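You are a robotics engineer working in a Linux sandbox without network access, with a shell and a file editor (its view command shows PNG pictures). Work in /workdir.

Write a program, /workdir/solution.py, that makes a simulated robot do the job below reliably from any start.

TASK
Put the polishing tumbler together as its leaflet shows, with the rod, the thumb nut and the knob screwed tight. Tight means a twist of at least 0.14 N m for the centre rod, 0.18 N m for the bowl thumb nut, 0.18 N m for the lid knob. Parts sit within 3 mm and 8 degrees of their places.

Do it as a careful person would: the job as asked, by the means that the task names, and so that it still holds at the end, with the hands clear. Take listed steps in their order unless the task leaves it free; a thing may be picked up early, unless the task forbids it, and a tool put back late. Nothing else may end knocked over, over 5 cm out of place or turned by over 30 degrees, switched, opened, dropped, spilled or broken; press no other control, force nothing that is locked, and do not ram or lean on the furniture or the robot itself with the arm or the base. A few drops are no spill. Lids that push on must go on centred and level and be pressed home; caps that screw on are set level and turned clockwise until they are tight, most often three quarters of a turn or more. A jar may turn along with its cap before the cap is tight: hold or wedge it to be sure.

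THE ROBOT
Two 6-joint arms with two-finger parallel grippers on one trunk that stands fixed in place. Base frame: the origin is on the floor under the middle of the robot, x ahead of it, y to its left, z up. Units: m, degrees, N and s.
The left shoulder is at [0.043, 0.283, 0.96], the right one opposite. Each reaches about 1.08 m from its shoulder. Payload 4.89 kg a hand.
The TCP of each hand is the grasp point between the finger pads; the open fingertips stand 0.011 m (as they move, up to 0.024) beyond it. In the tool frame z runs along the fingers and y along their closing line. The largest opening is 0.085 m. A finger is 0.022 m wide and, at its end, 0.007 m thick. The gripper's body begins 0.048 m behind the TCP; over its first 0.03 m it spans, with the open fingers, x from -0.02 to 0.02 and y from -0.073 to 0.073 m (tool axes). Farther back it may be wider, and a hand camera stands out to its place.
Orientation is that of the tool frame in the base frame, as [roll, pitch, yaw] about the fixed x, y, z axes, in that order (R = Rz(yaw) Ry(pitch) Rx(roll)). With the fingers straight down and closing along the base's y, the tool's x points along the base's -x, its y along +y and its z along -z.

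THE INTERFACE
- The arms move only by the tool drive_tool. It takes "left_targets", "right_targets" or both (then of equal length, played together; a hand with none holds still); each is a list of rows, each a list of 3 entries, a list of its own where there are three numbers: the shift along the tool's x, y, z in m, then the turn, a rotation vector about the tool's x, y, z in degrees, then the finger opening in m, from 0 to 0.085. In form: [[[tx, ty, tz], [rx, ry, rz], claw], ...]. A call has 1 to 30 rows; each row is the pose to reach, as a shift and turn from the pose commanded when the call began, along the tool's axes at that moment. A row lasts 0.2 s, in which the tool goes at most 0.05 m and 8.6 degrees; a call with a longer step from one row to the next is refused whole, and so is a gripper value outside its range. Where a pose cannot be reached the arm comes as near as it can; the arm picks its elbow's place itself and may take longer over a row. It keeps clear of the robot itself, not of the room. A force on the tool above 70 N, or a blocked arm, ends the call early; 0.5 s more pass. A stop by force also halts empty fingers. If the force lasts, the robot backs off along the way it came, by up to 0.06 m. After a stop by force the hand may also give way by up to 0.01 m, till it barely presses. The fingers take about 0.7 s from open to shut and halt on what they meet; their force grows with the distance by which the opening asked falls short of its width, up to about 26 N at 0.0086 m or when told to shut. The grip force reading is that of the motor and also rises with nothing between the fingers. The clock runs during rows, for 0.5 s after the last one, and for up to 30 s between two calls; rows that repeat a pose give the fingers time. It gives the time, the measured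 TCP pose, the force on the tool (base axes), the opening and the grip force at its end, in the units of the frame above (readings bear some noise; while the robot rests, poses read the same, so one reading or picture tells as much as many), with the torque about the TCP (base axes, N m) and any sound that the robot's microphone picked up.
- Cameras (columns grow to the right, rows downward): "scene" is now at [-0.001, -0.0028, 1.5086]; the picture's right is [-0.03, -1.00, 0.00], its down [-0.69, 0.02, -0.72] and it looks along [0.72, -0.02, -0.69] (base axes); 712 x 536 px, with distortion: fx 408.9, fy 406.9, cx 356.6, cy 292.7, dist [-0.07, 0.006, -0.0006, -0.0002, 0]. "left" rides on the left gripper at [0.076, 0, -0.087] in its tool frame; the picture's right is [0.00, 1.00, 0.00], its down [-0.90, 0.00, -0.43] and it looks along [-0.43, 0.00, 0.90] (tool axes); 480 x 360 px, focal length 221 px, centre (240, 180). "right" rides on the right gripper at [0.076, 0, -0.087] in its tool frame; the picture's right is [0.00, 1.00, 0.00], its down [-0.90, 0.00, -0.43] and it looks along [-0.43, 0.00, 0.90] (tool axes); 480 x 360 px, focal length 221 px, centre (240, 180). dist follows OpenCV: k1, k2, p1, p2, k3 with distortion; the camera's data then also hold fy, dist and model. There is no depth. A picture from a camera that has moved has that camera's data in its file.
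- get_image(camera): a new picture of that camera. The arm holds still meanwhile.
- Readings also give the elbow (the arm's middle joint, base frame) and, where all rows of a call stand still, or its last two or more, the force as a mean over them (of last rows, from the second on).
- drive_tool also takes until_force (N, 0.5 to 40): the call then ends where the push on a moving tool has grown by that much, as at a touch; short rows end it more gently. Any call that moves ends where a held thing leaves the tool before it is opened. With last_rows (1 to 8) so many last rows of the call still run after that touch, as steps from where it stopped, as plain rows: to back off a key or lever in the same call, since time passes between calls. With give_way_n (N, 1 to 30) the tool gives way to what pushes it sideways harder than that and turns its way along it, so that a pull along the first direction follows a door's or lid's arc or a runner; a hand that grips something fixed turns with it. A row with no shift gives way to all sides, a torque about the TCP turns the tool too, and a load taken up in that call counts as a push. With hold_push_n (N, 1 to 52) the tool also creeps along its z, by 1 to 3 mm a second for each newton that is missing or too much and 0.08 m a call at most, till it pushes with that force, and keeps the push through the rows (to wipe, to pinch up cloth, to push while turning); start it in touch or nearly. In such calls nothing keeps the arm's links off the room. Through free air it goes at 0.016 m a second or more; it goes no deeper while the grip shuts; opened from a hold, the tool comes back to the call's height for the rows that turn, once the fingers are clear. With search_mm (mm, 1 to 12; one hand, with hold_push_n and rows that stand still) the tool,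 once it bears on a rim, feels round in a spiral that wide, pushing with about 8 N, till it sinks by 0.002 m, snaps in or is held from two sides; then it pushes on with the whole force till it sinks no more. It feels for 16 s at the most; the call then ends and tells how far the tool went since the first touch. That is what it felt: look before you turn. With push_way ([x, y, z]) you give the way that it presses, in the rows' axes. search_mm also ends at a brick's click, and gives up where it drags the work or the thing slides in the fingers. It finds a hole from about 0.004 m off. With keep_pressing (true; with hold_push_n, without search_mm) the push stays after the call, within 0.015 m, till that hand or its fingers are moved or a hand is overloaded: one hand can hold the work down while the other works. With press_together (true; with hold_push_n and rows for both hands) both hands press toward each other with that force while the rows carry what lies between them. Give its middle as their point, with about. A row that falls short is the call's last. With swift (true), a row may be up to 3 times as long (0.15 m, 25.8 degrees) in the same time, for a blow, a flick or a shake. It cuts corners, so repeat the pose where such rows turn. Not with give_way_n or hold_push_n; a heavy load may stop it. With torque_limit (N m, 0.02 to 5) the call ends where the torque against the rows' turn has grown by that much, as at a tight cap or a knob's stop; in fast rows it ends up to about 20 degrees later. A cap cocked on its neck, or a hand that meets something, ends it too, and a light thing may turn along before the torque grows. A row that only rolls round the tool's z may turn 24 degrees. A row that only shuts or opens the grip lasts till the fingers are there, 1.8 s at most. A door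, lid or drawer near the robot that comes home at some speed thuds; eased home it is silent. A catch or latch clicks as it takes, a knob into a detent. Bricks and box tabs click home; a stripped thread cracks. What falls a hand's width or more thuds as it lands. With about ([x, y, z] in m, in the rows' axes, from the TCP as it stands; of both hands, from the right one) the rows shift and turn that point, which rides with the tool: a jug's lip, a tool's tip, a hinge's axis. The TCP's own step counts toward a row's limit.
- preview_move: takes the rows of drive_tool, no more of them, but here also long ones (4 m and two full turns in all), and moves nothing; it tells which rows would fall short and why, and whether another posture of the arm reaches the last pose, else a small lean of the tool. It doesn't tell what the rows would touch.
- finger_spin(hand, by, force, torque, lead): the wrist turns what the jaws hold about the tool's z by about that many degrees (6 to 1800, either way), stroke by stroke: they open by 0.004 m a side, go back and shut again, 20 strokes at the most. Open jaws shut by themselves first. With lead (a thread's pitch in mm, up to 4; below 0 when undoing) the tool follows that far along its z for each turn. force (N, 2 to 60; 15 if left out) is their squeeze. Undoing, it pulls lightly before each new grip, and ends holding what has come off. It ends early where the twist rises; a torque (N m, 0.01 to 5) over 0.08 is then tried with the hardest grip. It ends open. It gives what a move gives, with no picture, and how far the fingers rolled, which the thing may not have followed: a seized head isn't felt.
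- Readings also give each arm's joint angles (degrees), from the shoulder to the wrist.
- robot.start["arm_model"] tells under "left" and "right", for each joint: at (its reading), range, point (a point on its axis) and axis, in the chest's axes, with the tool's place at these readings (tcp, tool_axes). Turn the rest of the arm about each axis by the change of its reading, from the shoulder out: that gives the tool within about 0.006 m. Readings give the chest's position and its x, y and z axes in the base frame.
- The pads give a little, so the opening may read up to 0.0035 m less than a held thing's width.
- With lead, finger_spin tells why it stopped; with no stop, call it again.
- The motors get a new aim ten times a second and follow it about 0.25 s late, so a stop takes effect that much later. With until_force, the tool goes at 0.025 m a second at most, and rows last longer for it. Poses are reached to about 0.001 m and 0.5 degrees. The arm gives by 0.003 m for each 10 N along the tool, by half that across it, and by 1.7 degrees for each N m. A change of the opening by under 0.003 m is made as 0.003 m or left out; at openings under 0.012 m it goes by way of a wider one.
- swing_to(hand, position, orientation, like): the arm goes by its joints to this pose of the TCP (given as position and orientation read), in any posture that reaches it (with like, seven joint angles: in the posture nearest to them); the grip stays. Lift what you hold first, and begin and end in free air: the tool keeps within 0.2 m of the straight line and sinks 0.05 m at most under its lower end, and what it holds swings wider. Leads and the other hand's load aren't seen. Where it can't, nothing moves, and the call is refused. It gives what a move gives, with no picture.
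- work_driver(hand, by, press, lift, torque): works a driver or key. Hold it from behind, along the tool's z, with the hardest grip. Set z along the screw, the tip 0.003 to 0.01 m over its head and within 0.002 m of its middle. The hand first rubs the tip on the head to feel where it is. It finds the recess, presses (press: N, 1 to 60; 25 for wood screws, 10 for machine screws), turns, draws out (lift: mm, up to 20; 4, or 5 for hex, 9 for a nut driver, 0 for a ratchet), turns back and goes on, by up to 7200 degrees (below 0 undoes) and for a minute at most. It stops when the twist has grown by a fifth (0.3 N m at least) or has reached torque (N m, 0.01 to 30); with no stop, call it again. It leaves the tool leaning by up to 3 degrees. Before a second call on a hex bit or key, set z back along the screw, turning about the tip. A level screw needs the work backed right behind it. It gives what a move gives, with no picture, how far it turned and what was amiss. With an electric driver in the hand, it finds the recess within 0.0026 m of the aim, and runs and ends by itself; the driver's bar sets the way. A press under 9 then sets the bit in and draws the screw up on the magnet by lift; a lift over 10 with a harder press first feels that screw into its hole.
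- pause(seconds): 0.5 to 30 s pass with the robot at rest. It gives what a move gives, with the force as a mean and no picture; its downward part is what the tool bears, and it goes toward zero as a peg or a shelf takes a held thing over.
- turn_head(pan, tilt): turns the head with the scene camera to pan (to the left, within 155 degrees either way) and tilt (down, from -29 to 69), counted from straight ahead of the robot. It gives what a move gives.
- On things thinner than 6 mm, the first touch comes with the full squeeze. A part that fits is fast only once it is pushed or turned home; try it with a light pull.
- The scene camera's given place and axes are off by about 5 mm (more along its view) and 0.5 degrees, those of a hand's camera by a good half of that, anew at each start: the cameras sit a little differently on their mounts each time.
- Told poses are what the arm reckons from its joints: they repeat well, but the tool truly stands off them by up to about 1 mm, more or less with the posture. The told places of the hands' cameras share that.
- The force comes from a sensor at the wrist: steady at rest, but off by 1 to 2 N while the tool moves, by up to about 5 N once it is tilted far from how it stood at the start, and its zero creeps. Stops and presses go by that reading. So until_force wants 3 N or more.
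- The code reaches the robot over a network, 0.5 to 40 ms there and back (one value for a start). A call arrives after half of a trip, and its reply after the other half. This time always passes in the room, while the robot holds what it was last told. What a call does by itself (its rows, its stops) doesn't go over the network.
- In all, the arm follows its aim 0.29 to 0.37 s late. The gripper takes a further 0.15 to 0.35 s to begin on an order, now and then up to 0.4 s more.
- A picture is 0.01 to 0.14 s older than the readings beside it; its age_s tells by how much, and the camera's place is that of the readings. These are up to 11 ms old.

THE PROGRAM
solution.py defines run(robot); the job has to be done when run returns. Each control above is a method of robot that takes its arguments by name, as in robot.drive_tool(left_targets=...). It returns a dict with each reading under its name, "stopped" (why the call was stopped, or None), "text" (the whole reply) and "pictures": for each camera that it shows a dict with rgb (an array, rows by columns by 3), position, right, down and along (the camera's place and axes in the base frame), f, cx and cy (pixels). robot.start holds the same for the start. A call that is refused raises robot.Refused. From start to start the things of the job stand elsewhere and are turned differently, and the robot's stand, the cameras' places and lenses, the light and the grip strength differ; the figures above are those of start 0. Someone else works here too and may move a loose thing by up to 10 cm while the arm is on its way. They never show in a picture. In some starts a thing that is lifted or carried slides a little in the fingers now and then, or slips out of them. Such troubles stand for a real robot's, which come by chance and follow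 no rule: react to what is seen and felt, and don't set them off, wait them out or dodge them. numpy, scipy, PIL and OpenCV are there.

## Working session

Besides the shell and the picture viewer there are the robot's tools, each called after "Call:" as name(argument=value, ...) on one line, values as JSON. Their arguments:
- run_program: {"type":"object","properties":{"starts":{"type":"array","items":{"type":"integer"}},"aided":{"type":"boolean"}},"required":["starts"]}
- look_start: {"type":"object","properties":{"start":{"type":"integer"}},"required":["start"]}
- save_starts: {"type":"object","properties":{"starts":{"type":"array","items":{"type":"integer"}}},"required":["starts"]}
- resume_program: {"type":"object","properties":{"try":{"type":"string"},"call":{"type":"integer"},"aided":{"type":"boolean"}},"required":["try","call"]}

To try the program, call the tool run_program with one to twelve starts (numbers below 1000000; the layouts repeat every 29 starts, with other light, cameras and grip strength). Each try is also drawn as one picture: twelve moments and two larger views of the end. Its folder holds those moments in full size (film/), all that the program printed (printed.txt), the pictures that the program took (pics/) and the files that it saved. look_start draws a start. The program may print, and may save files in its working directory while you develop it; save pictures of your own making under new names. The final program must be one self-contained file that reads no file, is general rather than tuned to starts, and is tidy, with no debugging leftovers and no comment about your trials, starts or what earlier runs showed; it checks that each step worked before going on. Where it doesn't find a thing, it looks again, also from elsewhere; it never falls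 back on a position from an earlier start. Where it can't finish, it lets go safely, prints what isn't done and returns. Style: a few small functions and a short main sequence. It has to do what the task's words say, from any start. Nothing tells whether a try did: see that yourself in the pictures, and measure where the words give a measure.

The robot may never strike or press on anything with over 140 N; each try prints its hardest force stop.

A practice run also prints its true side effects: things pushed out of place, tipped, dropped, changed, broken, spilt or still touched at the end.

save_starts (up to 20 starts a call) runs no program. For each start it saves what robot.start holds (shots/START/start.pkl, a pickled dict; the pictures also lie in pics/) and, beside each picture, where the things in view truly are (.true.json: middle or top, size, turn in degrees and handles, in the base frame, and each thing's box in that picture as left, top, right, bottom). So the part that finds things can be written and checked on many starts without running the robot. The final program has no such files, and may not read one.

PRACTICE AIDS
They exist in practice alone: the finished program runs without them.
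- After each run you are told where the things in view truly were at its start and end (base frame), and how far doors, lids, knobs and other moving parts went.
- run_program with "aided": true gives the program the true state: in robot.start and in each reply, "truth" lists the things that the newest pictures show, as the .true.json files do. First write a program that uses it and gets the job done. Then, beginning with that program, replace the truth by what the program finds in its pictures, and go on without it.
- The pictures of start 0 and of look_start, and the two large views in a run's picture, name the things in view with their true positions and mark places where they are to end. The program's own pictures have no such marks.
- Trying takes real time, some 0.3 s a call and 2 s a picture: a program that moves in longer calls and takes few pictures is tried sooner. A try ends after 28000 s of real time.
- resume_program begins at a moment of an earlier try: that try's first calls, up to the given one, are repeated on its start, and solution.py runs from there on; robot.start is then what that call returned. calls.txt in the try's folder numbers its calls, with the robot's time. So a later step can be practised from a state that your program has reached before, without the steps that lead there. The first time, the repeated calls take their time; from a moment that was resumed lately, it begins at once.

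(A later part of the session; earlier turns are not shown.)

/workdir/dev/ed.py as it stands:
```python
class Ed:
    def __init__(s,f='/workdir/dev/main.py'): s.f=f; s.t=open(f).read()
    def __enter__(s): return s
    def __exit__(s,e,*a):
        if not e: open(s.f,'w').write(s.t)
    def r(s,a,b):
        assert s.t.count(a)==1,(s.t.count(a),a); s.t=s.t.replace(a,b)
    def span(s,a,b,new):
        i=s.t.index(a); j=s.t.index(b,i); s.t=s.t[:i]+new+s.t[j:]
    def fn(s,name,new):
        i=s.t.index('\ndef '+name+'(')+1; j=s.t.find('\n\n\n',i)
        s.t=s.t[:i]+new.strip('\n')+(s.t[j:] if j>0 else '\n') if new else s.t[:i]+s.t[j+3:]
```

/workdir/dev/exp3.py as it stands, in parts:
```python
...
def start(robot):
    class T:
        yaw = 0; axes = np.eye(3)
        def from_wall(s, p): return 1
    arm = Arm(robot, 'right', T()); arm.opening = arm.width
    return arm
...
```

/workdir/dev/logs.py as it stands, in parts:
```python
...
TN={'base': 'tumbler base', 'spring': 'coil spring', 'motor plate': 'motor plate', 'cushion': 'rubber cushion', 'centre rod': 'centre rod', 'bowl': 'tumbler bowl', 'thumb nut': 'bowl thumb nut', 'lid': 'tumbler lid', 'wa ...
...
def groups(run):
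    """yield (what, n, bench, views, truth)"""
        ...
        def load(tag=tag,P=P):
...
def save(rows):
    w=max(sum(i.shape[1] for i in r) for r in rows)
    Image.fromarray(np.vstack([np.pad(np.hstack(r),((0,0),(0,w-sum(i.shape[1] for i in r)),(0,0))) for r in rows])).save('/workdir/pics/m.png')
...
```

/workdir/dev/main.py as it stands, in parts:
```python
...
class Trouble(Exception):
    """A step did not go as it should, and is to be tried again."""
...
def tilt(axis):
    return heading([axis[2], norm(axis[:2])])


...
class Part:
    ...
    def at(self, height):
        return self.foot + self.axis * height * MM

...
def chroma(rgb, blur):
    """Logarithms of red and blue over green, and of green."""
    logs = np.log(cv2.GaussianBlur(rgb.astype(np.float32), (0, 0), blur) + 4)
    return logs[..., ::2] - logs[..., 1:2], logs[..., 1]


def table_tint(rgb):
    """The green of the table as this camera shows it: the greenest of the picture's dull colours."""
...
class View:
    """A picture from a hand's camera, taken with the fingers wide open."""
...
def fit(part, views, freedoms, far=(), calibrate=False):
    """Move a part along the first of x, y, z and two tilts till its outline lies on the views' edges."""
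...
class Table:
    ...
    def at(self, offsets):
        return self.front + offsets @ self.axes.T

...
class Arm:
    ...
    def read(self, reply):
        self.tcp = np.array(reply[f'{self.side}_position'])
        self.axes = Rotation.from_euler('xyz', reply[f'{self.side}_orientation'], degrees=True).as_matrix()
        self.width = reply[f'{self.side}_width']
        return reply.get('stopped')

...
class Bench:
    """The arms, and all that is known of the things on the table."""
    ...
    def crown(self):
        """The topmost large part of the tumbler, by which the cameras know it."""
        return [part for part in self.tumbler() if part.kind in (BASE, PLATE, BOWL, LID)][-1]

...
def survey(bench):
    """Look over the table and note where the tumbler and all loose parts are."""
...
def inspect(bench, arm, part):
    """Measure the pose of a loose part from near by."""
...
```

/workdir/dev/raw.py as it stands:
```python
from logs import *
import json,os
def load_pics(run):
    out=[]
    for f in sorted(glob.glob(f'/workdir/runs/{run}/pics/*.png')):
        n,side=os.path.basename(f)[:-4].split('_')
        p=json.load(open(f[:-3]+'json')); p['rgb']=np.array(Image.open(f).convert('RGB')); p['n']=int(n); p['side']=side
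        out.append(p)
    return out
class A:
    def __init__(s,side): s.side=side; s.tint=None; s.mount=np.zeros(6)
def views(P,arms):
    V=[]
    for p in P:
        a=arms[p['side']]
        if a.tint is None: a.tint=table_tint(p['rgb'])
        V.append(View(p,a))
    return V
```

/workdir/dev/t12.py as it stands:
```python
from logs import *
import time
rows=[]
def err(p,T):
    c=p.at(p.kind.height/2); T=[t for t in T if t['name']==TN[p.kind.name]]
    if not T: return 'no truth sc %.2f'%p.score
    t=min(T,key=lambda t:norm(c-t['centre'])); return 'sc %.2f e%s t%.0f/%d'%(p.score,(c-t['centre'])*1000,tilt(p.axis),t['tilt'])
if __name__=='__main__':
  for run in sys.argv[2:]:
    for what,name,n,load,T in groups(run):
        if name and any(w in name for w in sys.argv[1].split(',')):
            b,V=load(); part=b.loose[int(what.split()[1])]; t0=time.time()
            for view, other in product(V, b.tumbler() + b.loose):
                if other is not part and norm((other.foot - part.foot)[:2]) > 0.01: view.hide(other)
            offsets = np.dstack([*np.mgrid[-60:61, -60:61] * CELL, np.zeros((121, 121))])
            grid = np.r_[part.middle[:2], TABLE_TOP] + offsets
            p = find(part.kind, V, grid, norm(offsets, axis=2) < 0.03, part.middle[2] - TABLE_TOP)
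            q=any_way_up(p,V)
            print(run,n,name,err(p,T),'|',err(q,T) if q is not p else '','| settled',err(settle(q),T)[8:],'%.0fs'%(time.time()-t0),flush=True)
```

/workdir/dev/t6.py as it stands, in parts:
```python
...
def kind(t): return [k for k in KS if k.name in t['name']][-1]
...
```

View /workdir/pics/m.png

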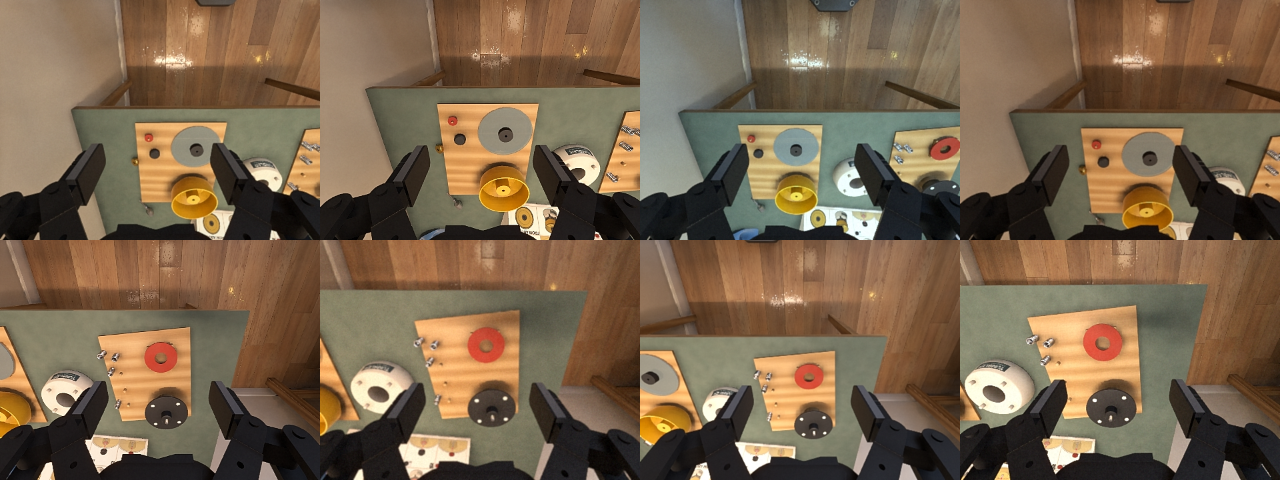

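```bash
cd /workdir/dev && cat > t53.py <<'EOF'
from raw import *
np.set_printoptions(precision=2)
out,D,tabs=pickle.load(open('tints.pkl','rb'))
def margin(rgb,true,part):
    hues, light = chroma(rgb, 1.4)
    hues = hues[(light > np.log(45)) & (rgb.max(axis=2) < 235)]
    seeds=hues[hues.sum(axis=1).argsort()[np.linspace(0,len(hues)*part,1000).astype(int)]]
    dens=(cdist(seeds,seeds)<0.04).sum(axis=1); near=norm(seeds-true,axis=1)<0.08
    return dens[near].max(initial=0)/max(dens[norm(seeds-true,axis=1)>0.12].max(initial=1),1), seeds[~near][dens[~near].argmax()]-true if (~near).any() else 0
sets={'scene':[],'start':[],'survey':[]}
for s,d in D.items():
    rd=lambda f:np.array(Image.open(f).convert('RGB'))
    sets['scene'].append((s,rd(d+'/pics/000_scene.png'),out[s][0,:2]))
    for i,c in((1,'left'),(2,'right')):
        sets['start'].append((s,rd(d+f'/pics/000_{c}.png'),out[s][i,:2]))
        F=sorted(glob.glob(d+f'/pics/*_{c}.png'))
        if len(F)>3 and 'runs' in d and int(d.split('/')[-1][:3])>=13: sets['survey'].append((s,rd(F[1]),out[s][i,:2]))
for k,S in sets.items():
    for part in(0.03,0.05,0.08,0.12,0.2,0.3):
        M=sorted([(*margin(r,t,part),s) for s,r,t in S],key=lambda m:m[0])
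        print(k,len(S),part,['%.1f %s %d'%m for m in M[:4]],'median %.1f'%M[len(M)//2][0])
EOF
OMP_NUM_THREADS=1 python t53.py
```

```text
scene 101 0.03 ['0.6 [-0.29  0.27] 176', '2.1 [-0.21  0.19] 62', '3.1 [-0.27  0.25] 300016', '3.3 [-0.23  0.22] 265'] median 16.0
scene 101 0.05 ['0.7 [-0.29  0.27] 176', '1.8 [-0.21  0.19] 62', '2.3 [-0.23  0.22] 265', '3.0 [-0.22  0.21] 263'] median 15.3
scene 101 0.08 ['0.8 [-0.28  0.28] 176', '1.5 [-0.21  0.19] 62', '1.6 [-0.21  0.22] 263', '1.9 [-0.23  0.22] 265'] median 8.7
scene 101 0.12 ['0.7 [-0.29  0.29] 176', '0.9 [-0.2   0.23] 263', '1.0 [-0.2   0.21] 62', '1.2 [-0.22  0.23] 265'] median 3.7
scene 101 0.2 ['0.5 [-0.29  0.3 ] 176', '0.6 [-0.2   0.22] 62', '0.7 [-0.21  0.23] 91', '0.7 [-0.2   0.24] 263'] median 1.8
scene 101 0.3 ['0.5 [-0.29  0.3 ] 176', '0.6 [-0.21  0.24] 91', '0.6 [-0.19  0.22] 62', '0.7 [-0.24  0.31] 263'] median 1.1
start 202 0.03 ['0.0 [ 0.27 -0.53] 116', '0.0 [ 0.27 -0.6 ] 118', '0.0 [ 0.28 -0.6 ] 45', '0.0 [ 0.27 -0.6 ] 47'] median 1.5
start 202 0.05 ['0.0 [ 0.24 -0.33] 5005', '0.0 [ 0.35 -1.23] 176', '0.0 [ 0.29 -0.62] 263', '0.0 [ 0.37 -1.07] 91'] median 9.2
start 202 0.08 ['0.7 [ 0.24 -0.33] 263', '1.1 [ 0.28 -0.62] 176', '1.9 [ 0.13 -0.16] 49', '3.1 [ 0.35 -0.29] 145'] median 16.3
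start 202 0.12 ['1.4 [ 0.34 -0.28] 145', '2.9 [ 0.16 -0.18] 49', '4.6 [ 0.16 -0.16] 152', '5.3 [ 0.24 -0.35] 263'] median 25.6
start 202 0.2 ['0.5 [ 0.34 -0.26] 145', '2.8 [ 0.34 -0.35] 176', '3.0 [ 0.28 -0.25] 118', '3.1 [ 0.3  -0.27] 300007'] median 19.8
start 202 0.3 ['0.3 [ 0.34 -0.25] 145', '1.9 [ 0.34 -0.26] 300007', '2.3 [ 0.3  -0.23] 118', '2.4 [ 0.31 -0.22] 321'] median 8.2
survey 92 0.03 ['0.0 [ 0.37 -1.14] 116', '0.0 [ 0.36 -1.39] 45', '0.0 [ 0.38 -1.22] 46', '0.0 [ 0.4  -1.43] 47'] median 6.8
survey 92 0.05 ['0.0 [ 0.27 -0.61] 116', '0.0 [ 0.37 -1.27] 45', '0.0 [ 0.27 -0.62] 46', '0.0 [ 0.39 -1.37] 47'] median 12.5
survey 92 0.08 ['0.0 [ 0.37 -1.28] 45', '0.0 [ 0.39 -1.34] 47', '0.0 [ 0.37 -1.32] 49', '0.0 [ 0.36 -1.23] 55'] median 19.4
survey 92 0.12 ['0.0 [ 0.38 -1.13] 194', '1.1 [ 0.22 -0.3 ] 49', '1.4 [ 0.23 -0.34] 90210', '1.5 [ 0.24 -0.34] 55'] median 31.3
survey 92 0.2 ['5.9 [ 0.24 -0.33] 194', '7.6 [ 0.33 -0.36] 151', '8.3 [ 0.24 -0.33] 90210', '8.4 [ 0.33 -0.36] 46'] median 45.4
survey 92 0.3 ['8.2 [ 0.32 -0.34] 154', '9.3 [ 0.33 -0.34] 54', '9.9 [ 0.33 -0.33] 46', '10.2 [ 0.32 -0.35] 148'] median 33.1
```

```bash
cd /workdir/dev && cat > t54.py <<'EOF'
exec(open('t53.py').read().split('for k,S in sets.items()')[0])
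for k,S in sets.items():
    R=[]
    for s,rgb,t in S:
        hues, light = chroma(rgb, 1.4)
        hues = hues[(light > np.log(45)) & (rgb.max(axis=2) < 235)]
        R.append(np.percentile(hues@(1,-1),[10,15,20,25,30,40])-(t[0]-t[1]))
    R=np.array(R); print(k,'min',R.min(0),'median',np.median(R,0),'max',R.max(0))
EOF
OMP_NUM_THREADS=1 python t54.py
```

```text
scene min [-0.56 -0.44 -0.11 -0.08 -0.06 -0.01] median [-0.09 -0.06 -0.03 -0.01  0.    0.05] max [-0.01  0.01  0.03  0.05  0.08  0.13]
start min [-0.15 -0.04 -0.02 -0.01 -0.01  0.01] median [-0.01 -0.    0.01  0.02  0.07  0.14] max [0.01 0.03 0.08 0.25 0.32 0.42]
survey min [-0.1  -0.08 -0.06 -0.05 -0.04 -0.01] median [-0.05 -0.03 -0.01 -0.01  0.    0.01] max [-0.02 -0.    0.02  0.02  0.03  0.05]
```

```bash
cd /workdir/dev && cat > e52.py <<'EOF'
from ed import Ed
with Ed('main.py') as e:
    e.r("""    hues = hues[(abs(hues @ (1, -1) - 0.22) < 0.26) & (light > np.log(45)) & (rgb.max(axis=2) < 235)]
""","""    hues = hues[(light > np.log(45)) & (rgb.max(axis=2) < 235)]
    warmth = hues @ (1, -1)
    hues = hues[abs(warmth - np.percentile(warmth, 28)) < 0.2]
""")
    e.r("""            stopped = self.read(self.robot.drive_tool(**{f'{self.side}_targets': rows}, **limits))
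            if stopped:
""","""            try:
                stopped = self.read(self.robot.drive_tool(**{f'{self.side}_targets': rows}, **limits))
            except self.robot.Refused as refusal:
                raise Trouble(refusal) from refusal
            if stopped:
""")
    e.r("    except (Trouble, robot.Refused) as reason:","    except Trouble as reason:")
EOF
python e52.py; cat > t55.py <<'EOF'
exec(open('t53.py').read().split('for k,S in sets.items()')[0])
def cast(rgb,g): return np.clip(rgb*np.exp(g),0,255).astype(np.uint8)
for g in((0,0,0),(-0.2,0,0.12),(0.15,0,-0.2),(-0.1,0.05,-0.1),(0.1,-0.05,0.1),(-.5,-.5,-.5),(.35,.35,.35)):
    for k,S in sets.items():
        E=sorted([(norm(table_tint(cast(rgb,g))-t-0.96*np.array([g[0]-g[1],g[2]-g[1]])),s) for s,rgb,t in S])
        print(g,k,'median %.3f'%E[len(E)//2][0],['%.3f %d'%e for e in E[-3:]])
EOF
OMP_NUM_THREADS=1 python t55.py; cat t14.py
```

```text
(0, 0, 0) scene median 0.001 ['0.004 155', '0.004 90210', '0.005 10']
(0, 0, 0) start median 0.002 ['0.290 118', '0.297 194', '0.330 145']
(0, 0, 0) survey median 0.004 ['0.028 118', '0.039 149', '0.041 147']
(-0.2, 0, 0.12) scene median 0.007 ['0.009 300019', '0.009 234', '0.009 149']
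(-0.2, 0, 0.12) start median 0.007 ['0.280 118', '0.299 194', '0.323 145']
(-0.2, 0, 0.12) survey median 0.007 ['0.027 118', '0.036 149', '0.041 147']
(0.15, 0, -0.2) scene median 0.005 ['0.007 265', '0.007 234', '0.007 149']
(0.15, 0, -0.2) start median 0.005 ['0.032 300005', '0.052 194', '0.328 145']
(0.15, 0, -0.2) survey median 0.005 ['0.030 145', '0.039 149', '0.040 147']
(-0.1, 0.05, -0.1) scene median 0.002 ['0.004 152', '0.004 12', '0.004 90210']
(-0.1, 0.05, -0.1) start median 0.002 ['0.283 118', '0.300 194', '0.322 145']
(-0.1, 0.05, -0.1) survey median 0.003 ['0.028 118', '0.039 149', '0.041 147']
(0.1, -0.05, 0.1) scene median 0.002 ['0.004 155', '0.004 3', '0.005 234']
(0.1, -0.05, 0.1) start median 0.003 ['0.038 300005', '0.178 194', '0.344 145']
(0.1, -0.05, 0.1) survey median 0.005 ['0.027 118', '0.037 149', '0.041 147']
(-0.5, -0.5, -0.5) scene median 0.005 ['0.008 10', '0.009 12', '0.010 3']
(-0.5, -0.5, -0.5) start median 0.005 ['0.225 236', '0.236 300005', '0.359 145']
(-0.5, -0.5, -0.5) survey median 0.006 ['0.030 118', '0.042 147', '0.044 149']
(0.35, 0.35, 0.35) scene median 0.002 ['0.005 323', '0.005 12', '0.007 234']
(0.35, 0.35, 0.35) start median 0.002 ['0.018 321', '0.020 4', '0.114 89']
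(0.35, 0.35, 0.35) survey median 0.003 ['0.026 145', '0.036 149', '0.039 147']
# offline survey check on logs:  t14.py first|all runs...
from logs import *
import time
def err(p,T):
    c=p.at(p.kind.height/2); T=[t for t in T if t['name']==TN[p.kind.name]]
    if not T: return 999,'?'
    t=min(T,key=lambda t:norm(c-t['centre'])); return norm(c-t['centre'])*1000,t['tilt']
if __name__=='__main__':
  for run in sys.argv[2:]:
    k=0
    for what,name,n,load,T in groups(run):
        if what=='survey':
            k+=1
            if sys.argv[1]=='first' and k>1: break
            if sys.argv[1].isdigit() and n<int(sys.argv[1]): continue
            b,V=load(); t0=time.time()
            if len(V)<8: continue
            main.survey_views=lambda bench: V
            b.surveys=k
            try: survey(b)
            except Trouble as e: print(run,n,e); continue
            print(run,n,'done',b.done,' '.join('%s%s %.2f/%.0f%s'%(p.kind.name.split()[-1],'' if p.upright else '^%.0f'%tilt(p.axis),p.score,err(p,T)[0],'!!' if err(p,T)[0]>20 else '') for p in b.loose),'missing',len(LEAFLET)-b.done-len(b.loose),'%.0fs'%(time.time()-t0),flush=True)
            if sys.argv[1].isdigit(): break
```

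```bash
cd /workdir/dev && sed -i 's/np.percentile(warmth, 28)/np.percentile(warmth, 22)/' main.py && cat > t56.py <<'EOF'
from raw import *
P=load_pics('041_start123456'); np.set_printoptions(precision=2)
print(' '.join('%d:%s'%(p['n'],table_tint(p['rgb'])) for p in P if p['side']=='right'))
class R: start=pickle.load(open('/workdir/shots/300008/start.pkl','rb'))
R.start['pictures']['scene']=[p for p in P if p['side']=='scene'][0]
b=Bench(R); arms={a.side:a for a in b.arms}
V=views([p for p in P if p['n']>0][:8],arms); main.survey_views=lambda b:V; b.surveys=1
survey(b); np.set_printoptions(precision=0)
for p in [b.base]+b.loose: print(p.kind.name,p.at(p.kind.height/2)*1000,'%.0f %.2f'%(tilt(p.axis),p.score))
EOF
OMP_NUM_THREADS=1 python t56.py & OMP_NUM_THREADS=1 python t55.py > /tmp/t55.txt; wait; cat /tmp/t55.txt; cat t34.py
```

```text
0:[-0.19 -0.08] 16:[-0.19 -0.08] 18:[-0.2  -0.08] 20:[-0.2  -0.09] 23:[-0.2  -0.09] 84:[-0.19 -0.08] 87:[-0.2  -0.08] 89:[-0.2  -0.08] 91:[-0.2  -0.09] 220:[-0.2  -0.08] 222:[-0.2  -0.08] 224:[-0.2  -0.08] 226:[-0.2  -0.08] 269:[-0.2  -0.08] 271:[-0.2  -0.08] 273:[-0.2  -0.08] 276:[-0.19 -0.08] 340:[-0.2  -0.08] 342:[-0.2  -0.08] 344:[-0.2  -0.08] 346:[-0.2  -0.09] 387:[-0.2  -0.08] 389:[-0.2  -0.08] 391:[-0.2  -0.08] 393:[-0.2  -0.08] 485:[-0.2  -0.08] 487:[-0.2  -0.09] 578:[-0.19 -0.08] 580:[-0.2  -0.08] 582:[-0.2  -0.09] 584:[-0.2  -0.09] 614:[-0.2  -0.08] 616:[-0.2  -0.07] 618:[-0.2  -0.08] 621:[-0.2  -0.08] 623:[-0.2  -0.08] 625:[-0.2  -0.09]
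base [878. -12. 771.] 0 0.00
bowl [ 922. -228.  783.] 0 0.69
motor plate [920. 289. 784.] 0 0.88
lid [ 742. -229.  763.] 0 0.66
cushion [750. 272. 757.] 0 0.91
washer [ 702. -374.  761.] 0 0.89
thumb nut [ 798. -422.  750.] 0 0.62
knob [ 761. -358.  758.] 0 0.83
centre rod [1029. -398.  752.] 90 0.68
spring [917. 133. 762.] 0 0.70
spring [793. 128. 762.] 0 0.55
spring [739. 111. 762.] 0 0.47
spring [748. 146. 762.] 0 0.55
(0, 0, 0) scene median 0.001 ['0.004 155', '0.004 90210', '0.005 10']
(0, 0, 0) start median 0.002 ['0.008 31337', '0.008 323', '0.010 52']
(0, 0, 0) survey median 0.004 ['0.028 118', '0.039 149', '0.041 147']
(-0.2, 0, 0.12) scene median 0.007 ['0.009 300019', '0.009 234', '0.009 149']
(-0.2, 0, 0.12) start median 0.007 ['0.009 196', '0.010 31337', '0.012 52']
(-0.2, 0, 0.12) survey median 0.007 ['0.027 118', '0.036 149', '0.041 147']
(0.15, 0, -0.2) scene median 0.005 ['0.007 265', '0.007 234', '0.007 149']
(0.15, 0, -0.2) start median 0.005 ['0.011 323', '0.011 149', '0.014 52']
(0.15, 0, -0.2) survey median 0.005 ['0.030 145', '0.039 149', '0.040 147']
(-0.1, 0.05, -0.1) scene median 0.002 ['0.004 152', '0.004 12', '0.004 90210']
(-0.1, 0.05, -0.1) start median 0.002 ['0.008 31337', '0.009 196', '0.010 52']
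(-0.1, 0.05, -0.1) survey median 0.003 ['0.028 118', '0.039 149', '0.041 147']
(0.1, -0.05, 0.1) scene median 0.002 ['0.004 155', '0.004 3', '0.005 234']
(0.1, -0.05, 0.1) start median 0.003 ['0.009 300009', '0.009 4', '0.011 52']
(0.1, -0.05, 0.1) survey median 0.005 ['0.027 118', '0.037 149', '0.041 147']
(-0.5, -0.5, -0.5) scene median 0.005 ['0.008 10', '0.009 12', '0.010 3']
(-0.5, -0.5, -0.5) start median 0.005 ['0.152 89', '0.155 156', '0.316 145']
(-0.5, -0.5, -0.5) survey median 0.006 ['0.030 118', '0.042 147', '0.044 149']
(0.35, 0.35, 0.35) scene median 0.002 ['0.005 323', '0.005 12', '0.007 234']
(0.35, 0.35, 0.35) start median 0.002 ['0.013 52', '0.018 321', '0.020 4']
(0.35, 0.35, 0.35) survey median 0.003 ['0.026 145', '0.036 149', '0.039 147']
# any_way_up: old against new, on logged inspects.  t34.py kinds runs...
from logs import *
from t12 import err
import re
a0=main.any_way_up; seen=[]
m0=main.merit
def spy(p,V):
    r=m0(p,V); seen.append((p,r)); return r
main.merit=spy
def awu(p,V):
    r=a0(p,V); seen.append(max(seen[-5:],key=lambda x:x[1])); spy(p,V); return r
main.any_way_up=awu
for run in sys.argv[2:]:
    log=open(f'/workdir/runs/{run}/printed.txt').read()
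    for what,name,n,load,T in groups(run):
        if name and any(w in name for w in sys.argv[1].split(',')):
            b,V=load(); part=b.loose[int(what.split()[1])]; main.close_views=lambda *a: V; ok=''
            if len(V)<3: continue
            try: inspect(b,V[0].arm,part)
            except Trouble: ok='REJ'
            (o,mo),(p,mp)=seen[-2:]
            old=re.search(r'#%d\] inspect.*?tilt (\d+).*?sc ([\d.]+)'%n,log)
            print(run[1:3]+':'+run[9:],n,name.split()[-1],'first t%.0f %.2f+%.2f | other t%.0f %.2f+%.2f gain %.2f |'%(tilt(p.axis),p.score,mp-p.score,tilt(o.axis),o.score,mo-o.score,mo-mp),ok or 't%.0f '%tilt(part.axis)+err(part,T),'| old',old and old.groups(),flush=True)
```

```bash
cd /workdir/dev && cat > t57.py <<'EOF'
import logs
from logs import *
rng=np.random.default_rng(0)
def gain(g): return lambda im: im*np.exp(g)
def sat(k): return lambda im: im.mean(2,keepdims=True)+k*(im-im.mean(2,keepdims=True))
PERT={'none':lambda im:im,'cool':gain((-0.22,0,0.14)),'warm':gain((0.15,0,-0.22)),'dark':gain(-0.45),'bright':gain(0.3),
 'blur':lambda im:cv2.GaussianBlur(im,(0,0),1.3),'noise':lambda im:im+rng.normal(0,7,im.shape),'pale':sat(0.7),'vivid':sat(1.3),
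 'gam+':lambda im:110*(im/110)**1.25,'gam-':lambda im:110*(im/110)**0.8}
dec=cv2.imdecode
def err(p,T):
    c=p.at(p.kind.height/2); T=[t for t in T if t['name']==TN[p.kind.name]]
    if not T: return 99
    t=min(T,key=lambda t:norm(c-t['centre'])); return norm((c-t['centre'])[:2])*1000
for run in sys.argv[2:]:
  for k in (PERT if sys.argv[1]=='all' else sys.argv[1].split(',')):
    cv2.imdecode=lambda *a:np.clip(PERT[k](dec(*a).astype(np.float32)),0,255).astype(np.uint8)
    tint={}; o=[]; first=True
    for what,name,n,load,T in groups(run):
        if not(what=='survey' and first or what=='gauge' or name): continue
        b,V=load()
        for v in V:
            v.arm.tint=tint.setdefault(v.arm.side,table_tint(v.picture['rgb']))
        V=[View(v.picture,v.arm) for v in V]
        try:
            if what=='survey':
                first=False; main.survey_views=lambda bench:V; b.surveys=1; survey(b)
                o.append('survey missing %d wrong %s |'%(12-len(b.loose),[p.kind.name for p in b.loose if err(p,T)>20]))
            elif what=='gauge':
                c=b.crown(); s=fit(c,V[:3],2,calibrate=not V[0].arm.mount.any())
                if not any(x.startswith('G'+c.kind.name.split()[-1]) for x in o) or s.score<0.55: o.append('G%s %.2f/%.1f'%(c.kind.name.split()[-1],s.score,err(s,T)))
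            elif len(V)>=3:
                p=b.loose[int(what.split()[1])]; main.close_views=lambda *a:V[:3]; inspect(b,V[0].arm,p)
                o.append('%s%s %.2f/%.1f'%(name.split()[-1][0],'' if p.upright else '^%.0f'%tilt(p.axis),p.score,err(p,T)))
        except Trouble as e: o.append('!!REJ %s'%(name or what))
    print(run,k,' '.join(o),flush=True)
EOF
grep -c ERR ../runs/014*/printed.txt | tr '\n' ' '; (OMP_NUM_THREADS=1 python t57.py all 014_start1 > /tmp/a.txt 2>&1 &  OMP_NUM_THREADS=1 python t57.py all 014_start11 > /tmp/b.txt 2>&1; wait); cat /tmp/a.txt /tmp/b.txt
```

```text
../runs/014_start1/printed.txt:43 ../runs/014_start10/printed.txt:45 ../runs/014_start11/printed.txt:18 ../runs/014_start12/printed.txt:38 ../runs/014_start13/printed.txt:45 ../runs/014_start15/printed.txt:45 ../runs/014_start29/printed.txt:16 ../runs/014_start4/printed.txt:35 ../runs/014_start5/printed.txt:46 ../runs/014_start6/printed.txt:45 ../runs/014_start7/printed.txt:44 ../runs/014_start9/printed.txt:40 014_start1 none survey missing 0 wrong [] | Gbase 0.96/0.5 s 0.75/1.3 s 0.64/0.6 s 0.65/0.9 s 0.59/1.0 p 0.96/0.4 Gplate 0.91/0.7 c 0.93/0.3 r^90 0.49/0.6 r^90 0.45/0.4 r 0.61/0.7 b 0.85/0.3 n 0.81/0.4 l 0.92/0.4 w 0.92/0.7 k 0.77/0.1
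014_start1 cool survey missing 0 wrong [] | Gbase 0.96/0.5 s 0.74/1.3 s 0.64/0.5 s 0.65/1.0 s 0.59/1.1 p 0.96/0.4 Gplate 0.91/0.7 c 0.93/0.2 r^90 0.47/0.6 r^90 0.43/0.3 r 0.62/0.6 b 0.83/0.3 n 0.81/0.4 l 0.89/0.5 w 0.93/0.8 k 0.78/0.1
014_start1 warm survey missing 0 wrong [] | Gbase 0.96/0.4 s 0.75/1.4 s 0.63/0.6 s 0.65/1.0 s 0.59/1.1 p 0.96/0.4 Gplate 0.91/0.7 c 0.94/0.3 r^90 0.48/0.6 r^90 0.45/0.3 r 0.61/0.7 b 0.87/0.3 n 0.80/0.4 l 0.93/0.4 w 0.91/0.7 k 0.76/0.1
014_start1 dark survey missing 0 wrong [] | Gbase 0.96/0.5 s 0.73/1.3 s 0.62/0.5 s 0.66/0.8 s 0.59/1.1 p 0.96/0.4 Gplate 0.91/0.7 c 0.93/0.3 r^90 0.48/0.7 r^90 0.44/0.4 r 0.61/0.7 b 0.85/0.3 n 0.81/0.4 l 0.92/0.4 w 0.92/0.7 k 0.76/0.1
014_start1 bright survey missing 0 wrong [] | Gbase 0.96/0.5 s 0.74/1.3 s 0.63/0.5 s 0.65/0.9 s 0.60/1.2 p 0.96/0.4 Gplate 0.91/0.7 c 0.93/0.3 r^90 0.49/0.6 r^90 0.44/0.5 r 0.62/0.7 b 0.86/0.4 n 0.82/0.4 l 0.92/0.4 w 0.92/0.7 k 0.77/0.1
014_start1 blur survey missing 0 wrong [] | Gbase 0.97/0.5 s 0.67/1.5 s 0.59/0.4 s 0.59/0.8 s 0.56/1.5 p 0.96/0.5 Gplate 0.90/0.8 c 0.94/0.2 r^90 0.51/0.7 r^90 0.43/1.0 r 0.56/0.7 b 0.82/0.4 n 0.78/0.4 l 0.93/0.5 w 0.90/0.7 k 0.76/0.1
014_start1 noise survey missing 3 wrong ['centre rod', 'spring'] | Gbase 0.96/0.4 s 0.37/1.3 s 0.36/0.5 s^90 0.36/1.9 !!REJ spring p 0.96/0.4 Gplate 0.90/0.7 c 0.93/0.3 r^90 0.37/0.4 !!REJ centre rod r 0.36/0.7 b 0.85/0.3 n 0.81/0.4 l 0.90/0.4 w 0.91/0.7 k 0.76/0.2
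014_start1 pale survey missing 1 wrong [] | Gbase 0.96/0.5 s 0.60/0.7 s 0.63/0.5 s 0.61/0.8 s 0.59/1.0 p 0.96/0.4 Gplate 0.91/0.7 c 0.93/0.3 r^90 0.42/0.6 r^90 0.35/0.6 r 0.69/0.4 b 0.58/1.6 n 0.81/0.4 l 0.90/0.5 w 0.92/0.7 k 0.76/0.1
014_start1 vivid survey missing 0 wrong [] | Gbase 0.96/0.4 s 0.69/0.9 s 0.58/0.2 s 0.67/0.9 s 0.63/1.2 p 0.96/0.4 Gplate 0.91/0.7 c 0.94/0.3 r^90 0.53/0.5 r^90 0.43/0.5 r 0.63/0.6 b 0.90/0.3 n 0.81/0.4 l 0.93/0.4 w 0.92/0.7 k 0.77/0.1
014_start1 gam+ survey missing 0 wrong [] | Gbase 0.96/0.5 s 0.65/0.9 s 0.59/0.7 s 0.56/1.2 s 0.54/0.9 p 0.96/0.4 Gplate 0.91/0.7 c 0.94/0.3 r^90 0.50/0.6 r^90 0.38/0.4 r 0.49/0.7 b 0.88/0.3 n 0.80/0.4 l 0.92/0.4 w 0.91/0.7 k 0.77/0.1
014_start1 gam- survey missing 0 wrong [] | Gbase 0.96/0.4 s 0.64/1.0 s 0.64/0.4 s 0.65/0.8 s 0.61/1.1 p 0.96/0.4 Gplate 0.91/0.7 c 0.93/0.2 r^90 0.43/0.7 r^90 0.38/0.5 r 0.69/0.5 b 0.82/0.4 n 0.82/0.4 l 0.93/0.4 w 0.92/0.8 k 0.78/0.2
Traceback (most recent call last):
  File "/workdir/dev/t57.py", line 18, in <module>
    for what,name,n,load,T in groups(run):
                              ~~~~~~^^^^^
  File "/workdir/dev/logs.py", line 10, in groups
    L=pickle.load(open(f'/workdir/runs/{run}/log.pkl','rb'))
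                  ~~~~^^^^^^^^^^^^^^^^^^^^^^^^^^^^^^^^^^^^^
FileNotFoundError: [Errno 2] No such file or directory: '/workdir/runs/014_start11/log.pkl'
```

```bash
cd /workdir/dev && cat > t58.py <<'EOF'
from raw import *
np.set_printoptions(precision=4)
rng=np.random.default_rng(0)
def grain(rgb): return np.median(abs(chroma(rgb,0.7)[0]-chroma(rgb,1.4)[0]))
G=[]
for d in sorted(glob.glob('/workdir/runs/0[234]*')):
    for c in('left','right'):
        F=sorted(glob.glob(d+f'/pics/*_{c}.png'))[1::6][:6]
        if len(F)>3:
            g=[grain(np.array(Image.open(f).convert('RGB'))) for f in F]; G.append((np.median(g),max(g),d[-16:],c))
G.sort(); print(np.percentile([g[0] for g in G],[0,10,50,90,100]),G[-4:])
im=np.array(Image.open(F[0]).convert('RGB'))
for s in(0,2,3,4,5,7): print(s,grain(np.clip(im+rng.normal(0,s,im.shape),0,255).astype(np.uint8)))
EOF
OMP_NUM_THREADS=1 python t58.py
```

```text
[0.0016 0.0021 0.0033 0.0047 0.0056] [(np.float32(0.0052700043), np.float32(0.005607605), 'runs/029_start47', 'left'), (np.float32(0.0053505898), np.float32(0.006073475), 'uns/033_start151', 'right'), (np.float32(0.0053880215), np.float32(0.005711794), 'uns/034_start162', 'right'), (np.float32(0.005642891), np.float32(0.006070137), 'uns/041_start195', 'right')]
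0 0.0024514198
2 0.0064668655
3 0.008823752
4 0.011244297
5 0.013572454
7 0.018336177
```

```bash
cd /workdir/dev && cat > e53.py <<'EOF'
from ed import Ed
with Ed('main.py') as e:
    e.r("""    hues, light = chroma(rgb, 0.7)
    red, blue""","""    grain = np.median(abs(chroma(rgb, 0.7)[0] - chroma(rgb, 1.4)[0]))
    hues, light = chroma(rgb, max(0.7, 9 * grain ** 0.5))
    red, blue""")
EOF
python e53.py; (OMP_NUM_THREADS=1 python t57.py none,noise 014_start1 014_start10 > /tmp/a.txt 2>&1 &  OMP_NUM_THREADS=1 python t57.py none,noise,cool,warm,bright,dark 014_start5 > /tmp/b.txt 2>&1; wait); cat /tmp/a.txt /tmp/b.txt
```

```text
014_start1 none survey missing 0 wrong [] | Gbase 0.96/0.5 s 0.75/1.3 s 0.64/0.6 s 0.65/0.9 s 0.59/1.0 p 0.96/0.4 Gplate 0.91/0.7 c 0.93/0.3 r^90 0.49/0.6 r^90 0.45/0.4 r 0.61/0.7 b 0.85/0.3 n 0.81/0.4 l 0.92/0.4 w 0.92/0.7 k 0.77/0.1
014_start1 noise survey missing 0 wrong [] | Gbase 0.96/0.4 s 0.52/1.3 s 0.52/0.6 s 0.43/0.8 s 0.43/0.7 p 0.96/0.4 Gplate 0.90/0.7 c 0.93/0.3 r^90 0.47/0.5 r^90 0.37/0.2 r 0.45/0.6 b 0.85/0.3 n 0.81/0.4 l 0.90/0.4 w 0.91/0.7 k 0.76/0.2
014_start10 none survey missing 0 wrong [] | Gbase 0.96/0.3 s 0.60/0.5 s 0.63/0.5 s 0.69/0.1 s^90 0.72/0.5 p 0.97/0.2 Gplate 0.88/0.2 c 0.98/0.3 r^90 0.57/2.0 r^90 0.46/1.3 r 0.58/0.6 b 0.92/0.1 n 0.78/0.1 l 0.92/0.3 w 0.92/0.3 k 0.75/0.4
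014_start10 noise survey missing 0 wrong [] | Gbase 0.95/0.3 s 0.46/0.4 s 0.48/0.4 !!REJ spring s^90 0.37/0.9 p 0.97/0.2 Gplate 0.88/0.2 c 0.96/0.3 r^90 0.42/2.4 !!REJ centre rod r 0.42/1.3 b 0.90/0.2 n 0.79/0.1 l 0.88/0.3 w 0.89/0.3 k 0.73/0.4
014_start5 none survey missing 0 wrong [] | Gbase 0.94/0.4 s 0.64/0.6 s 0.64/0.5 s 0.65/0.2 s^90 0.68/0.9 p 0.98/0.3 Gplate 0.93/0.3 c 0.97/0.0 r^90 0.63/1.1 r^95 0.51/1.5 r 0.62/0.5 b 0.85/0.1 n 0.79/0.1 l 0.95/0.2 w 0.89/0.2 k^28 0.70/0.4
014_start5 noise survey missing 0 wrong [] | Gbase 0.95/0.3 s 0.47/1.0 s 0.53/1.0 s 0.60/0.3 s^90 0.44/0.6 p 0.98/0.3 Gplate 0.93/0.3 c 0.97/0.0 r^90 0.47/1.0 r^97 0.45/0.8 r 0.58/0.1 b 0.86/0.1 n 0.80/0.1 l 0.93/0.2 w 0.87/0.2 k^28 0.74/0.4
014_start5 cool survey missing 0 wrong [] | Gbase 0.94/0.3 s 0.62/0.6 s 0.64/0.5 s 0.63/0.1 s^90 0.65/1.0 p 0.98/0.3 Gplate 0.93/0.3 c 0.97/0.0 r^90 0.62/1.0 r^95 0.50/1.5 r 0.62/0.4 b 0.84/0.1 n 0.79/0.1 l 0.93/0.2 w 0.90/0.2 k^28 0.70/0.2
014_start5 warm survey missing 0 wrong [] | Gbase 0.94/0.4 s 0.63/0.7 s 0.61/0.6 s 0.61/0.1 s^90 0.67/1.0 p 0.98/0.3 Gplate 0.93/0.3 c 0.98/0.0 r^90 0.64/1.4 r^95 0.50/1.5 r 0.61/0.7 b 0.86/0.1 n 0.79/0.1 l 0.95/0.2 w 0.88/0.2 k^28 0.70/0.3
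014_start5 bright survey missing 1 wrong ['centre rod', 'spring'] | Gbase 0.94/0.4 s 0.62/0.7 s 0.65/0.5 s 0.65/0.2 s^90 0.68/0.9 p 0.98/0.3 Gplate 0.93/0.3 c 0.97/0.0 r^90 0.64/1.2 r^95 0.51/1.5 r 0.66/0.5 b 0.84/0.1 n 0.79/0.2 l 0.87/0.2 w 0.89/0.2 k^28 0.71/0.3
014_start5 dark survey missing 0 wrong [] | Gbase 0.94/0.4 s 0.63/0.6 s 0.64/0.6 s 0.66/0.2 s^90 0.66/1.0 p 0.98/0.3 Gplate 0.93/0.3 c 0.97/0.0 r^90 0.62/1.1 r^95 0.49/1.4 r 0.62/0.5 b 0.85/0.1 n 0.79/0.1 l 0.95/0.2 w 0.89/0.2 k^28 0.69/0.4
```

```bash
cd /workdir/dev && cat > t59.py <<'EOF'
from logs import *
dec=cv2.imdecode
cv2.imdecode=lambda *a:np.clip(dec(*a)*np.exp(0.3),0,255).astype(np.uint8)
for what,name,n,load,T in groups('014_start5'):
    b,V=load(); break
main.survey_views=lambda bench:V; b.surveys=1; survey(b)
for p in b.loose: print(p.kind.name,p.middle*1000,'%.2f'%p.score)
print([(t['name'],t['centre']) for t in T if 'rod' in t['name'] or 'coil' in t['name']])
f=lambda i:cv2.resize(i,(320,240))
col=lambda v:((np.dstack([v.maps['wood'],v.maps['green'],v.maps['steel']])+1)*127).astype(np.uint8)
save([[f(v.picture['rgb']) for v in V[::2]],[f(col(v)) for v in V[::2]]])
EOF
OMP_NUM_THREADS=1 python t59.py
```

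```text
bowl [ 926.6 -230.3  813. ] 0.58
motor plate [916.8 268.5 803. ] 0.90
lid [ 746.4 -230.   755.8] 0.74
cushion [746.8 268.3 761.5] 0.88
washer [ 706.4 -375.1  756.6] 0.87
knob [ 773.5 -425.5  752. ] 0.61
centre rod [1051.7  -90.3  752.5] 0.26
spring [890.5  90.3 754. ] 0.74
spring [676.  141.4 762. ] 0.68
spring [854.7  80.9 748.5] 0.68
spring [1062.   -78.9  761.2] 0.45
[('coil spring', [0.853, 0.082, 0.748]), ('coil spring', [0.675, 0.143, 0.763]), ('coil spring', [0.889, 0.091, 0.755]), ('coil spring', [0.798, 0.112, 0.763]), ('centre rod', [1.019, -0.408, 0.76])]
```

View /workdir/pics/m.png

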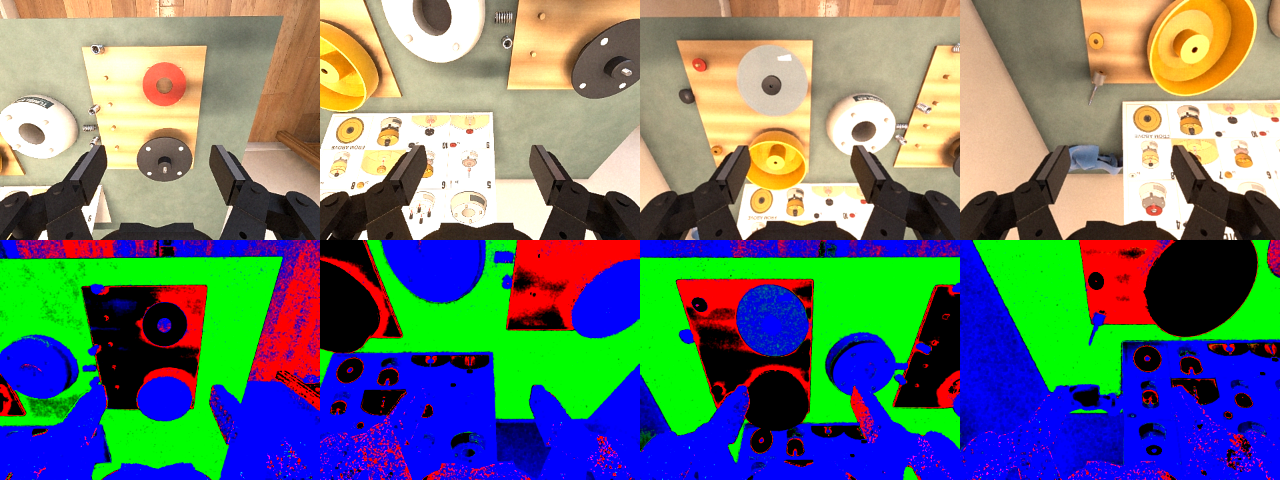

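```bash
cd /workdir/dev && cp main.py /tmp/main_before.py && cat > e54.py <<'EOF'
from ed import Ed
with Ed('main.py') as e:
    e.r("""    grey = 0.64 * red + 0.77 * blue ""","""    red = np.maximum(red, np.where(rgb[..., 0] > 250, np.minimum(-1.2 * blue, 0.3), -1))    # over-exposed wood
    grey = 0.64 * red + 0.77 * blue """)
EOF
python e54.py; sed -i "s/'warm':gain((0.15,0,-0.22))/'warm':gain((0.21,0,-0.15))/" t57.py; (OMP_NUM_THREADS=1 python t57.py none,bright,warm 014_start1 014_start10 014_start13 > /tmp/a.txt 2>&1 &  OMP_NUM_THREADS=1 python t57.py none,bright,warm 014_start5 014_start6 014_start15 > /tmp/b.txt 2>&1; wait); cat /tmp/a.txt /tmp/b.txt
```

```text
014_start1 none survey missing 0 wrong [] | Gbase 0.96/0.5 s 0.75/1.2 s 0.64/0.6 s 0.65/0.9 s 0.59/1.0 p 0.96/0.4 Gplate 0.91/0.7 c 0.93/0.3 r^90 0.49/0.6 r^90 0.45/0.4 r 0.61/0.7 b 0.85/0.3 n 0.81/0.4 l 0.92/0.4 w 0.92/0.7 k 0.77/0.1
014_start1 bright survey missing 0 wrong [] | Gbase 0.96/0.5 s 0.74/1.2 s 0.63/0.6 s 0.64/1.0 s 0.59/0.9 p 0.96/0.4 Gplate 0.91/0.7 c 0.93/0.3 r^90 0.48/0.6 r^90 0.45/0.4 r 0.62/0.7 b 0.86/0.4 n 0.82/0.4 l 0.92/0.4 w 0.92/0.7 k 0.77/0.1
014_start1 warm survey missing 0 wrong [] | Gbase 0.96/0.4 s 0.75/1.2 s 0.63/0.6 s 0.65/1.0 s 0.58/1.0 p 0.96/0.4 Gplate 0.90/0.7 c 0.93/0.3 r^90 0.48/0.6 r^90 0.44/0.3 r 0.60/0.7 b 0.87/0.3 n 0.81/0.4 l 0.93/0.4 w 0.91/0.7 k 0.76/0.1
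014_start10 none survey missing 0 wrong [] | Gbase 0.96/0.3 s 0.60/0.5 s 0.63/0.5 s 0.69/0.1 s^90 0.72/0.5 p 0.97/0.2 Gplate 0.88/0.2 c 0.98/0.3 r^90 0.57/2.0 r^90 0.46/1.3 r 0.58/0.6 b 0.92/0.1 n 0.78/0.1 l 0.92/0.3 w 0.92/0.3 k 0.75/0.4
014_start10 bright survey missing 0 wrong [] | Gbase 0.95/0.3 s 0.59/0.5 s 0.62/0.4 s 0.69/0.1 s^90 0.70/0.5 p 0.97/0.2 Gplate 0.88/0.2 c 0.98/0.3 r^90 0.56/2.0 r^90 0.46/1.4 r 0.58/0.6 b 0.90/0.2 n 0.79/0.2 l 0.91/0.3 w 0.92/0.3 k 0.76/0.4
014_start10 warm survey missing 0 wrong [] | Gbase 0.95/0.3 s 0.59/0.5 s 0.63/0.5 s 0.67/0.1 s^90 0.68/0.6 p 0.97/0.2 Gplate 0.88/0.2 c 0.98/0.3 r^90 0.55/2.1 r^90 0.46/1.4 r 0.55/0.6 b 0.91/0.2 n 0.75/0.1 l 0.91/0.3 w 0.91/0.3 k 0.74/0.5
014_start13 none survey missing 0 wrong ['spring'] | Gbase 0.93/0.7 s 0.67/1.0 s 0.70/0.9 s^90 0.59/1.0 s 0.64/0.5 p 0.97/0.4 Gplate 0.93/0.1 c 0.96/0.3 r^96 0.56/0.8 r^90 0.47/0.7 r 0.85/0.4 b 0.81/0.1 n 0.79/0.6 l 0.89/0.4 w 0.91/0.2 k 0.81/0.5
014_start13 bright survey missing 0 wrong ['spring'] | Gbase 0.93/0.7 s 0.66/0.9 s 0.69/0.9 s^90 0.58/1.0 s 0.64/0.4 p 0.96/0.4 Gplate 0.93/0.1 c 0.96/0.3 r^96 0.57/0.8 r^90 0.47/0.7 r 0.85/0.4 b 0.80/0.2 n 0.79/0.6 l 0.89/0.4 w 0.91/0.2 k 0.81/0.5
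014_start13 warm survey missing 0 wrong [] | Gbase 0.93/0.7 s 0.62/1.0 s 0.67/1.1 s^90 0.56/1.1 s 0.63/0.5 p 0.96/0.4 Gplate 0.92/0.1 c 0.96/0.3 r^96 0.54/0.8 r^90 0.42/0.7 r 0.86/0.4 b 0.83/0.2 n 0.78/0.6 l 0.91/0.4 w 0.90/0.2 k 0.81/0.5
014_start5 none survey missing 0 wrong [] | Gbase 0.94/0.4 s 0.64/0.6 s 0.65/0.5 s 0.65/0.2 s^90 0.68/0.9 p 0.98/0.3 Gplate 0.93/0.3 c 0.97/0.0 r^90 0.63/1.1 r^95 0.51/1.5 r 0.62/0.5 b 0.84/0.1 n 0.79/0.1 l 0.95/0.2 w 0.89/0.2 k^28 0.70/0.3
014_start5 bright survey missing 0 wrong [] | Gbase 0.94/0.4 s 0.62/0.7 s 0.65/0.5 s 0.66/0.3 s^90 0.68/0.9 p 0.98/0.3 Gplate 0.93/0.3 c 0.97/0.0 r^90 0.63/1.3 r^95 0.50/1.5 r 0.66/0.5 b^150 0.64/8.7 n 0.79/0.2 l 0.87/0.2 w 0.89/0.2 k^28 0.71/0.3
014_start5 warm survey missing 0 wrong [] | Gbase 0.94/0.4 s 0.60/0.7 s 0.59/0.6 s 0.58/0.3 s^90 0.61/1.1 p 0.98/0.3 Gplate 0.93/0.3 c 0.98/0.0 r^90 0.62/1.4 r^95 0.49/1.4 r 0.58/0.7 b 0.71/0.4 n 0.79/0.1 l 0.94/0.2 w 0.87/0.2 k^28 0.70/0.3
014_start6 none survey missing 0 wrong [] | Gbase 0.97/0.8 s 0.58/0.9 s 0.69/1.7 s 0.57/0.6 s^90 0.65/1.1 p 0.96/0.8 Gplate 0.87/1.0 c 0.97/0.7 r^90 0.57/0.9 r^90 0.36/1.6 r 0.58/0.9 b 0.87/0.2 n 0.79/0.2 l 0.94/0.5 w 0.90/0.5 k 0.80/0.4
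014_start6 bright survey missing 0 wrong [] | Gbase 0.96/0.8 s 0.57/0.9 s 0.68/1.7 s 0.56/0.6 s^90 0.65/1.1 p 0.96/0.8 Gplate 0.87/1.0 c 0.98/0.7 r^90 0.58/0.9 r^90 0.35/1.5 r 0.56/0.9 b 0.88/0.2 n 0.79/0.3 l 0.93/0.5 w 0.90/0.5 k 0.80/0.4
014_start6 warm survey missing 0 wrong [] | Gbase 0.96/0.8 s 0.58/0.9 s 0.66/1.7 s 0.56/0.6 s^90 0.61/1.0 p 0.96/0.8 Gplate 0.87/1.0 c 0.97/0.7 r^90 0.57/0.9 !!REJ centre rod r 0.57/0.8 b 0.88/0.2 n 0.78/0.2 l 0.94/0.5 w 0.89/0.5 k 0.80/0.3
014_start15 none survey missing 0 wrong [] | Gbase 0.96/0.3 s 0.59/0.5 s 0.71/0.1 s 0.62/0.5 s 0.69/0.5 p 0.97/0.6 Gplate 0.92/0.1 c 0.98/0.6 r^96 0.60/0.9 r^90 0.61/1.7 r 0.69/0.5 b 0.92/0.5 n 0.78/0.6 l 0.91/0.3 w 0.93/0.4 k 0.80/0.4
014_start15 bright survey missing 0 wrong [] | Gbase 0.96/0.3 s 0.59/0.4 s 0.70/0.2 s 0.63/0.5 s 0.68/0.6 p 0.97/0.6 Gplate 0.92/0.1 c 0.98/0.6 r^96 0.60/0.9 r^90 0.61/1.7 r 0.67/0.4 b 0.92/0.5 n 0.79/0.6 l 0.91/0.2 w 0.93/0.4 k 0.80/0.4
014_start15 warm survey missing 0 wrong [] | Gbase 0.96/0.3 s 0.60/0.5 s 0.71/0.1 s 0.63/0.5 s 0.66/0.6 p 0.97/0.6 Gplate 0.91/0.1 c 0.98/0.6 r^96 0.59/0.9 r^90 0.59/1.7 r 0.72/0.5 b 0.93/0.5 n 0.77/0.6 l 0.92/0.3 w 0.93/0.4 k 0.79/0.4
```

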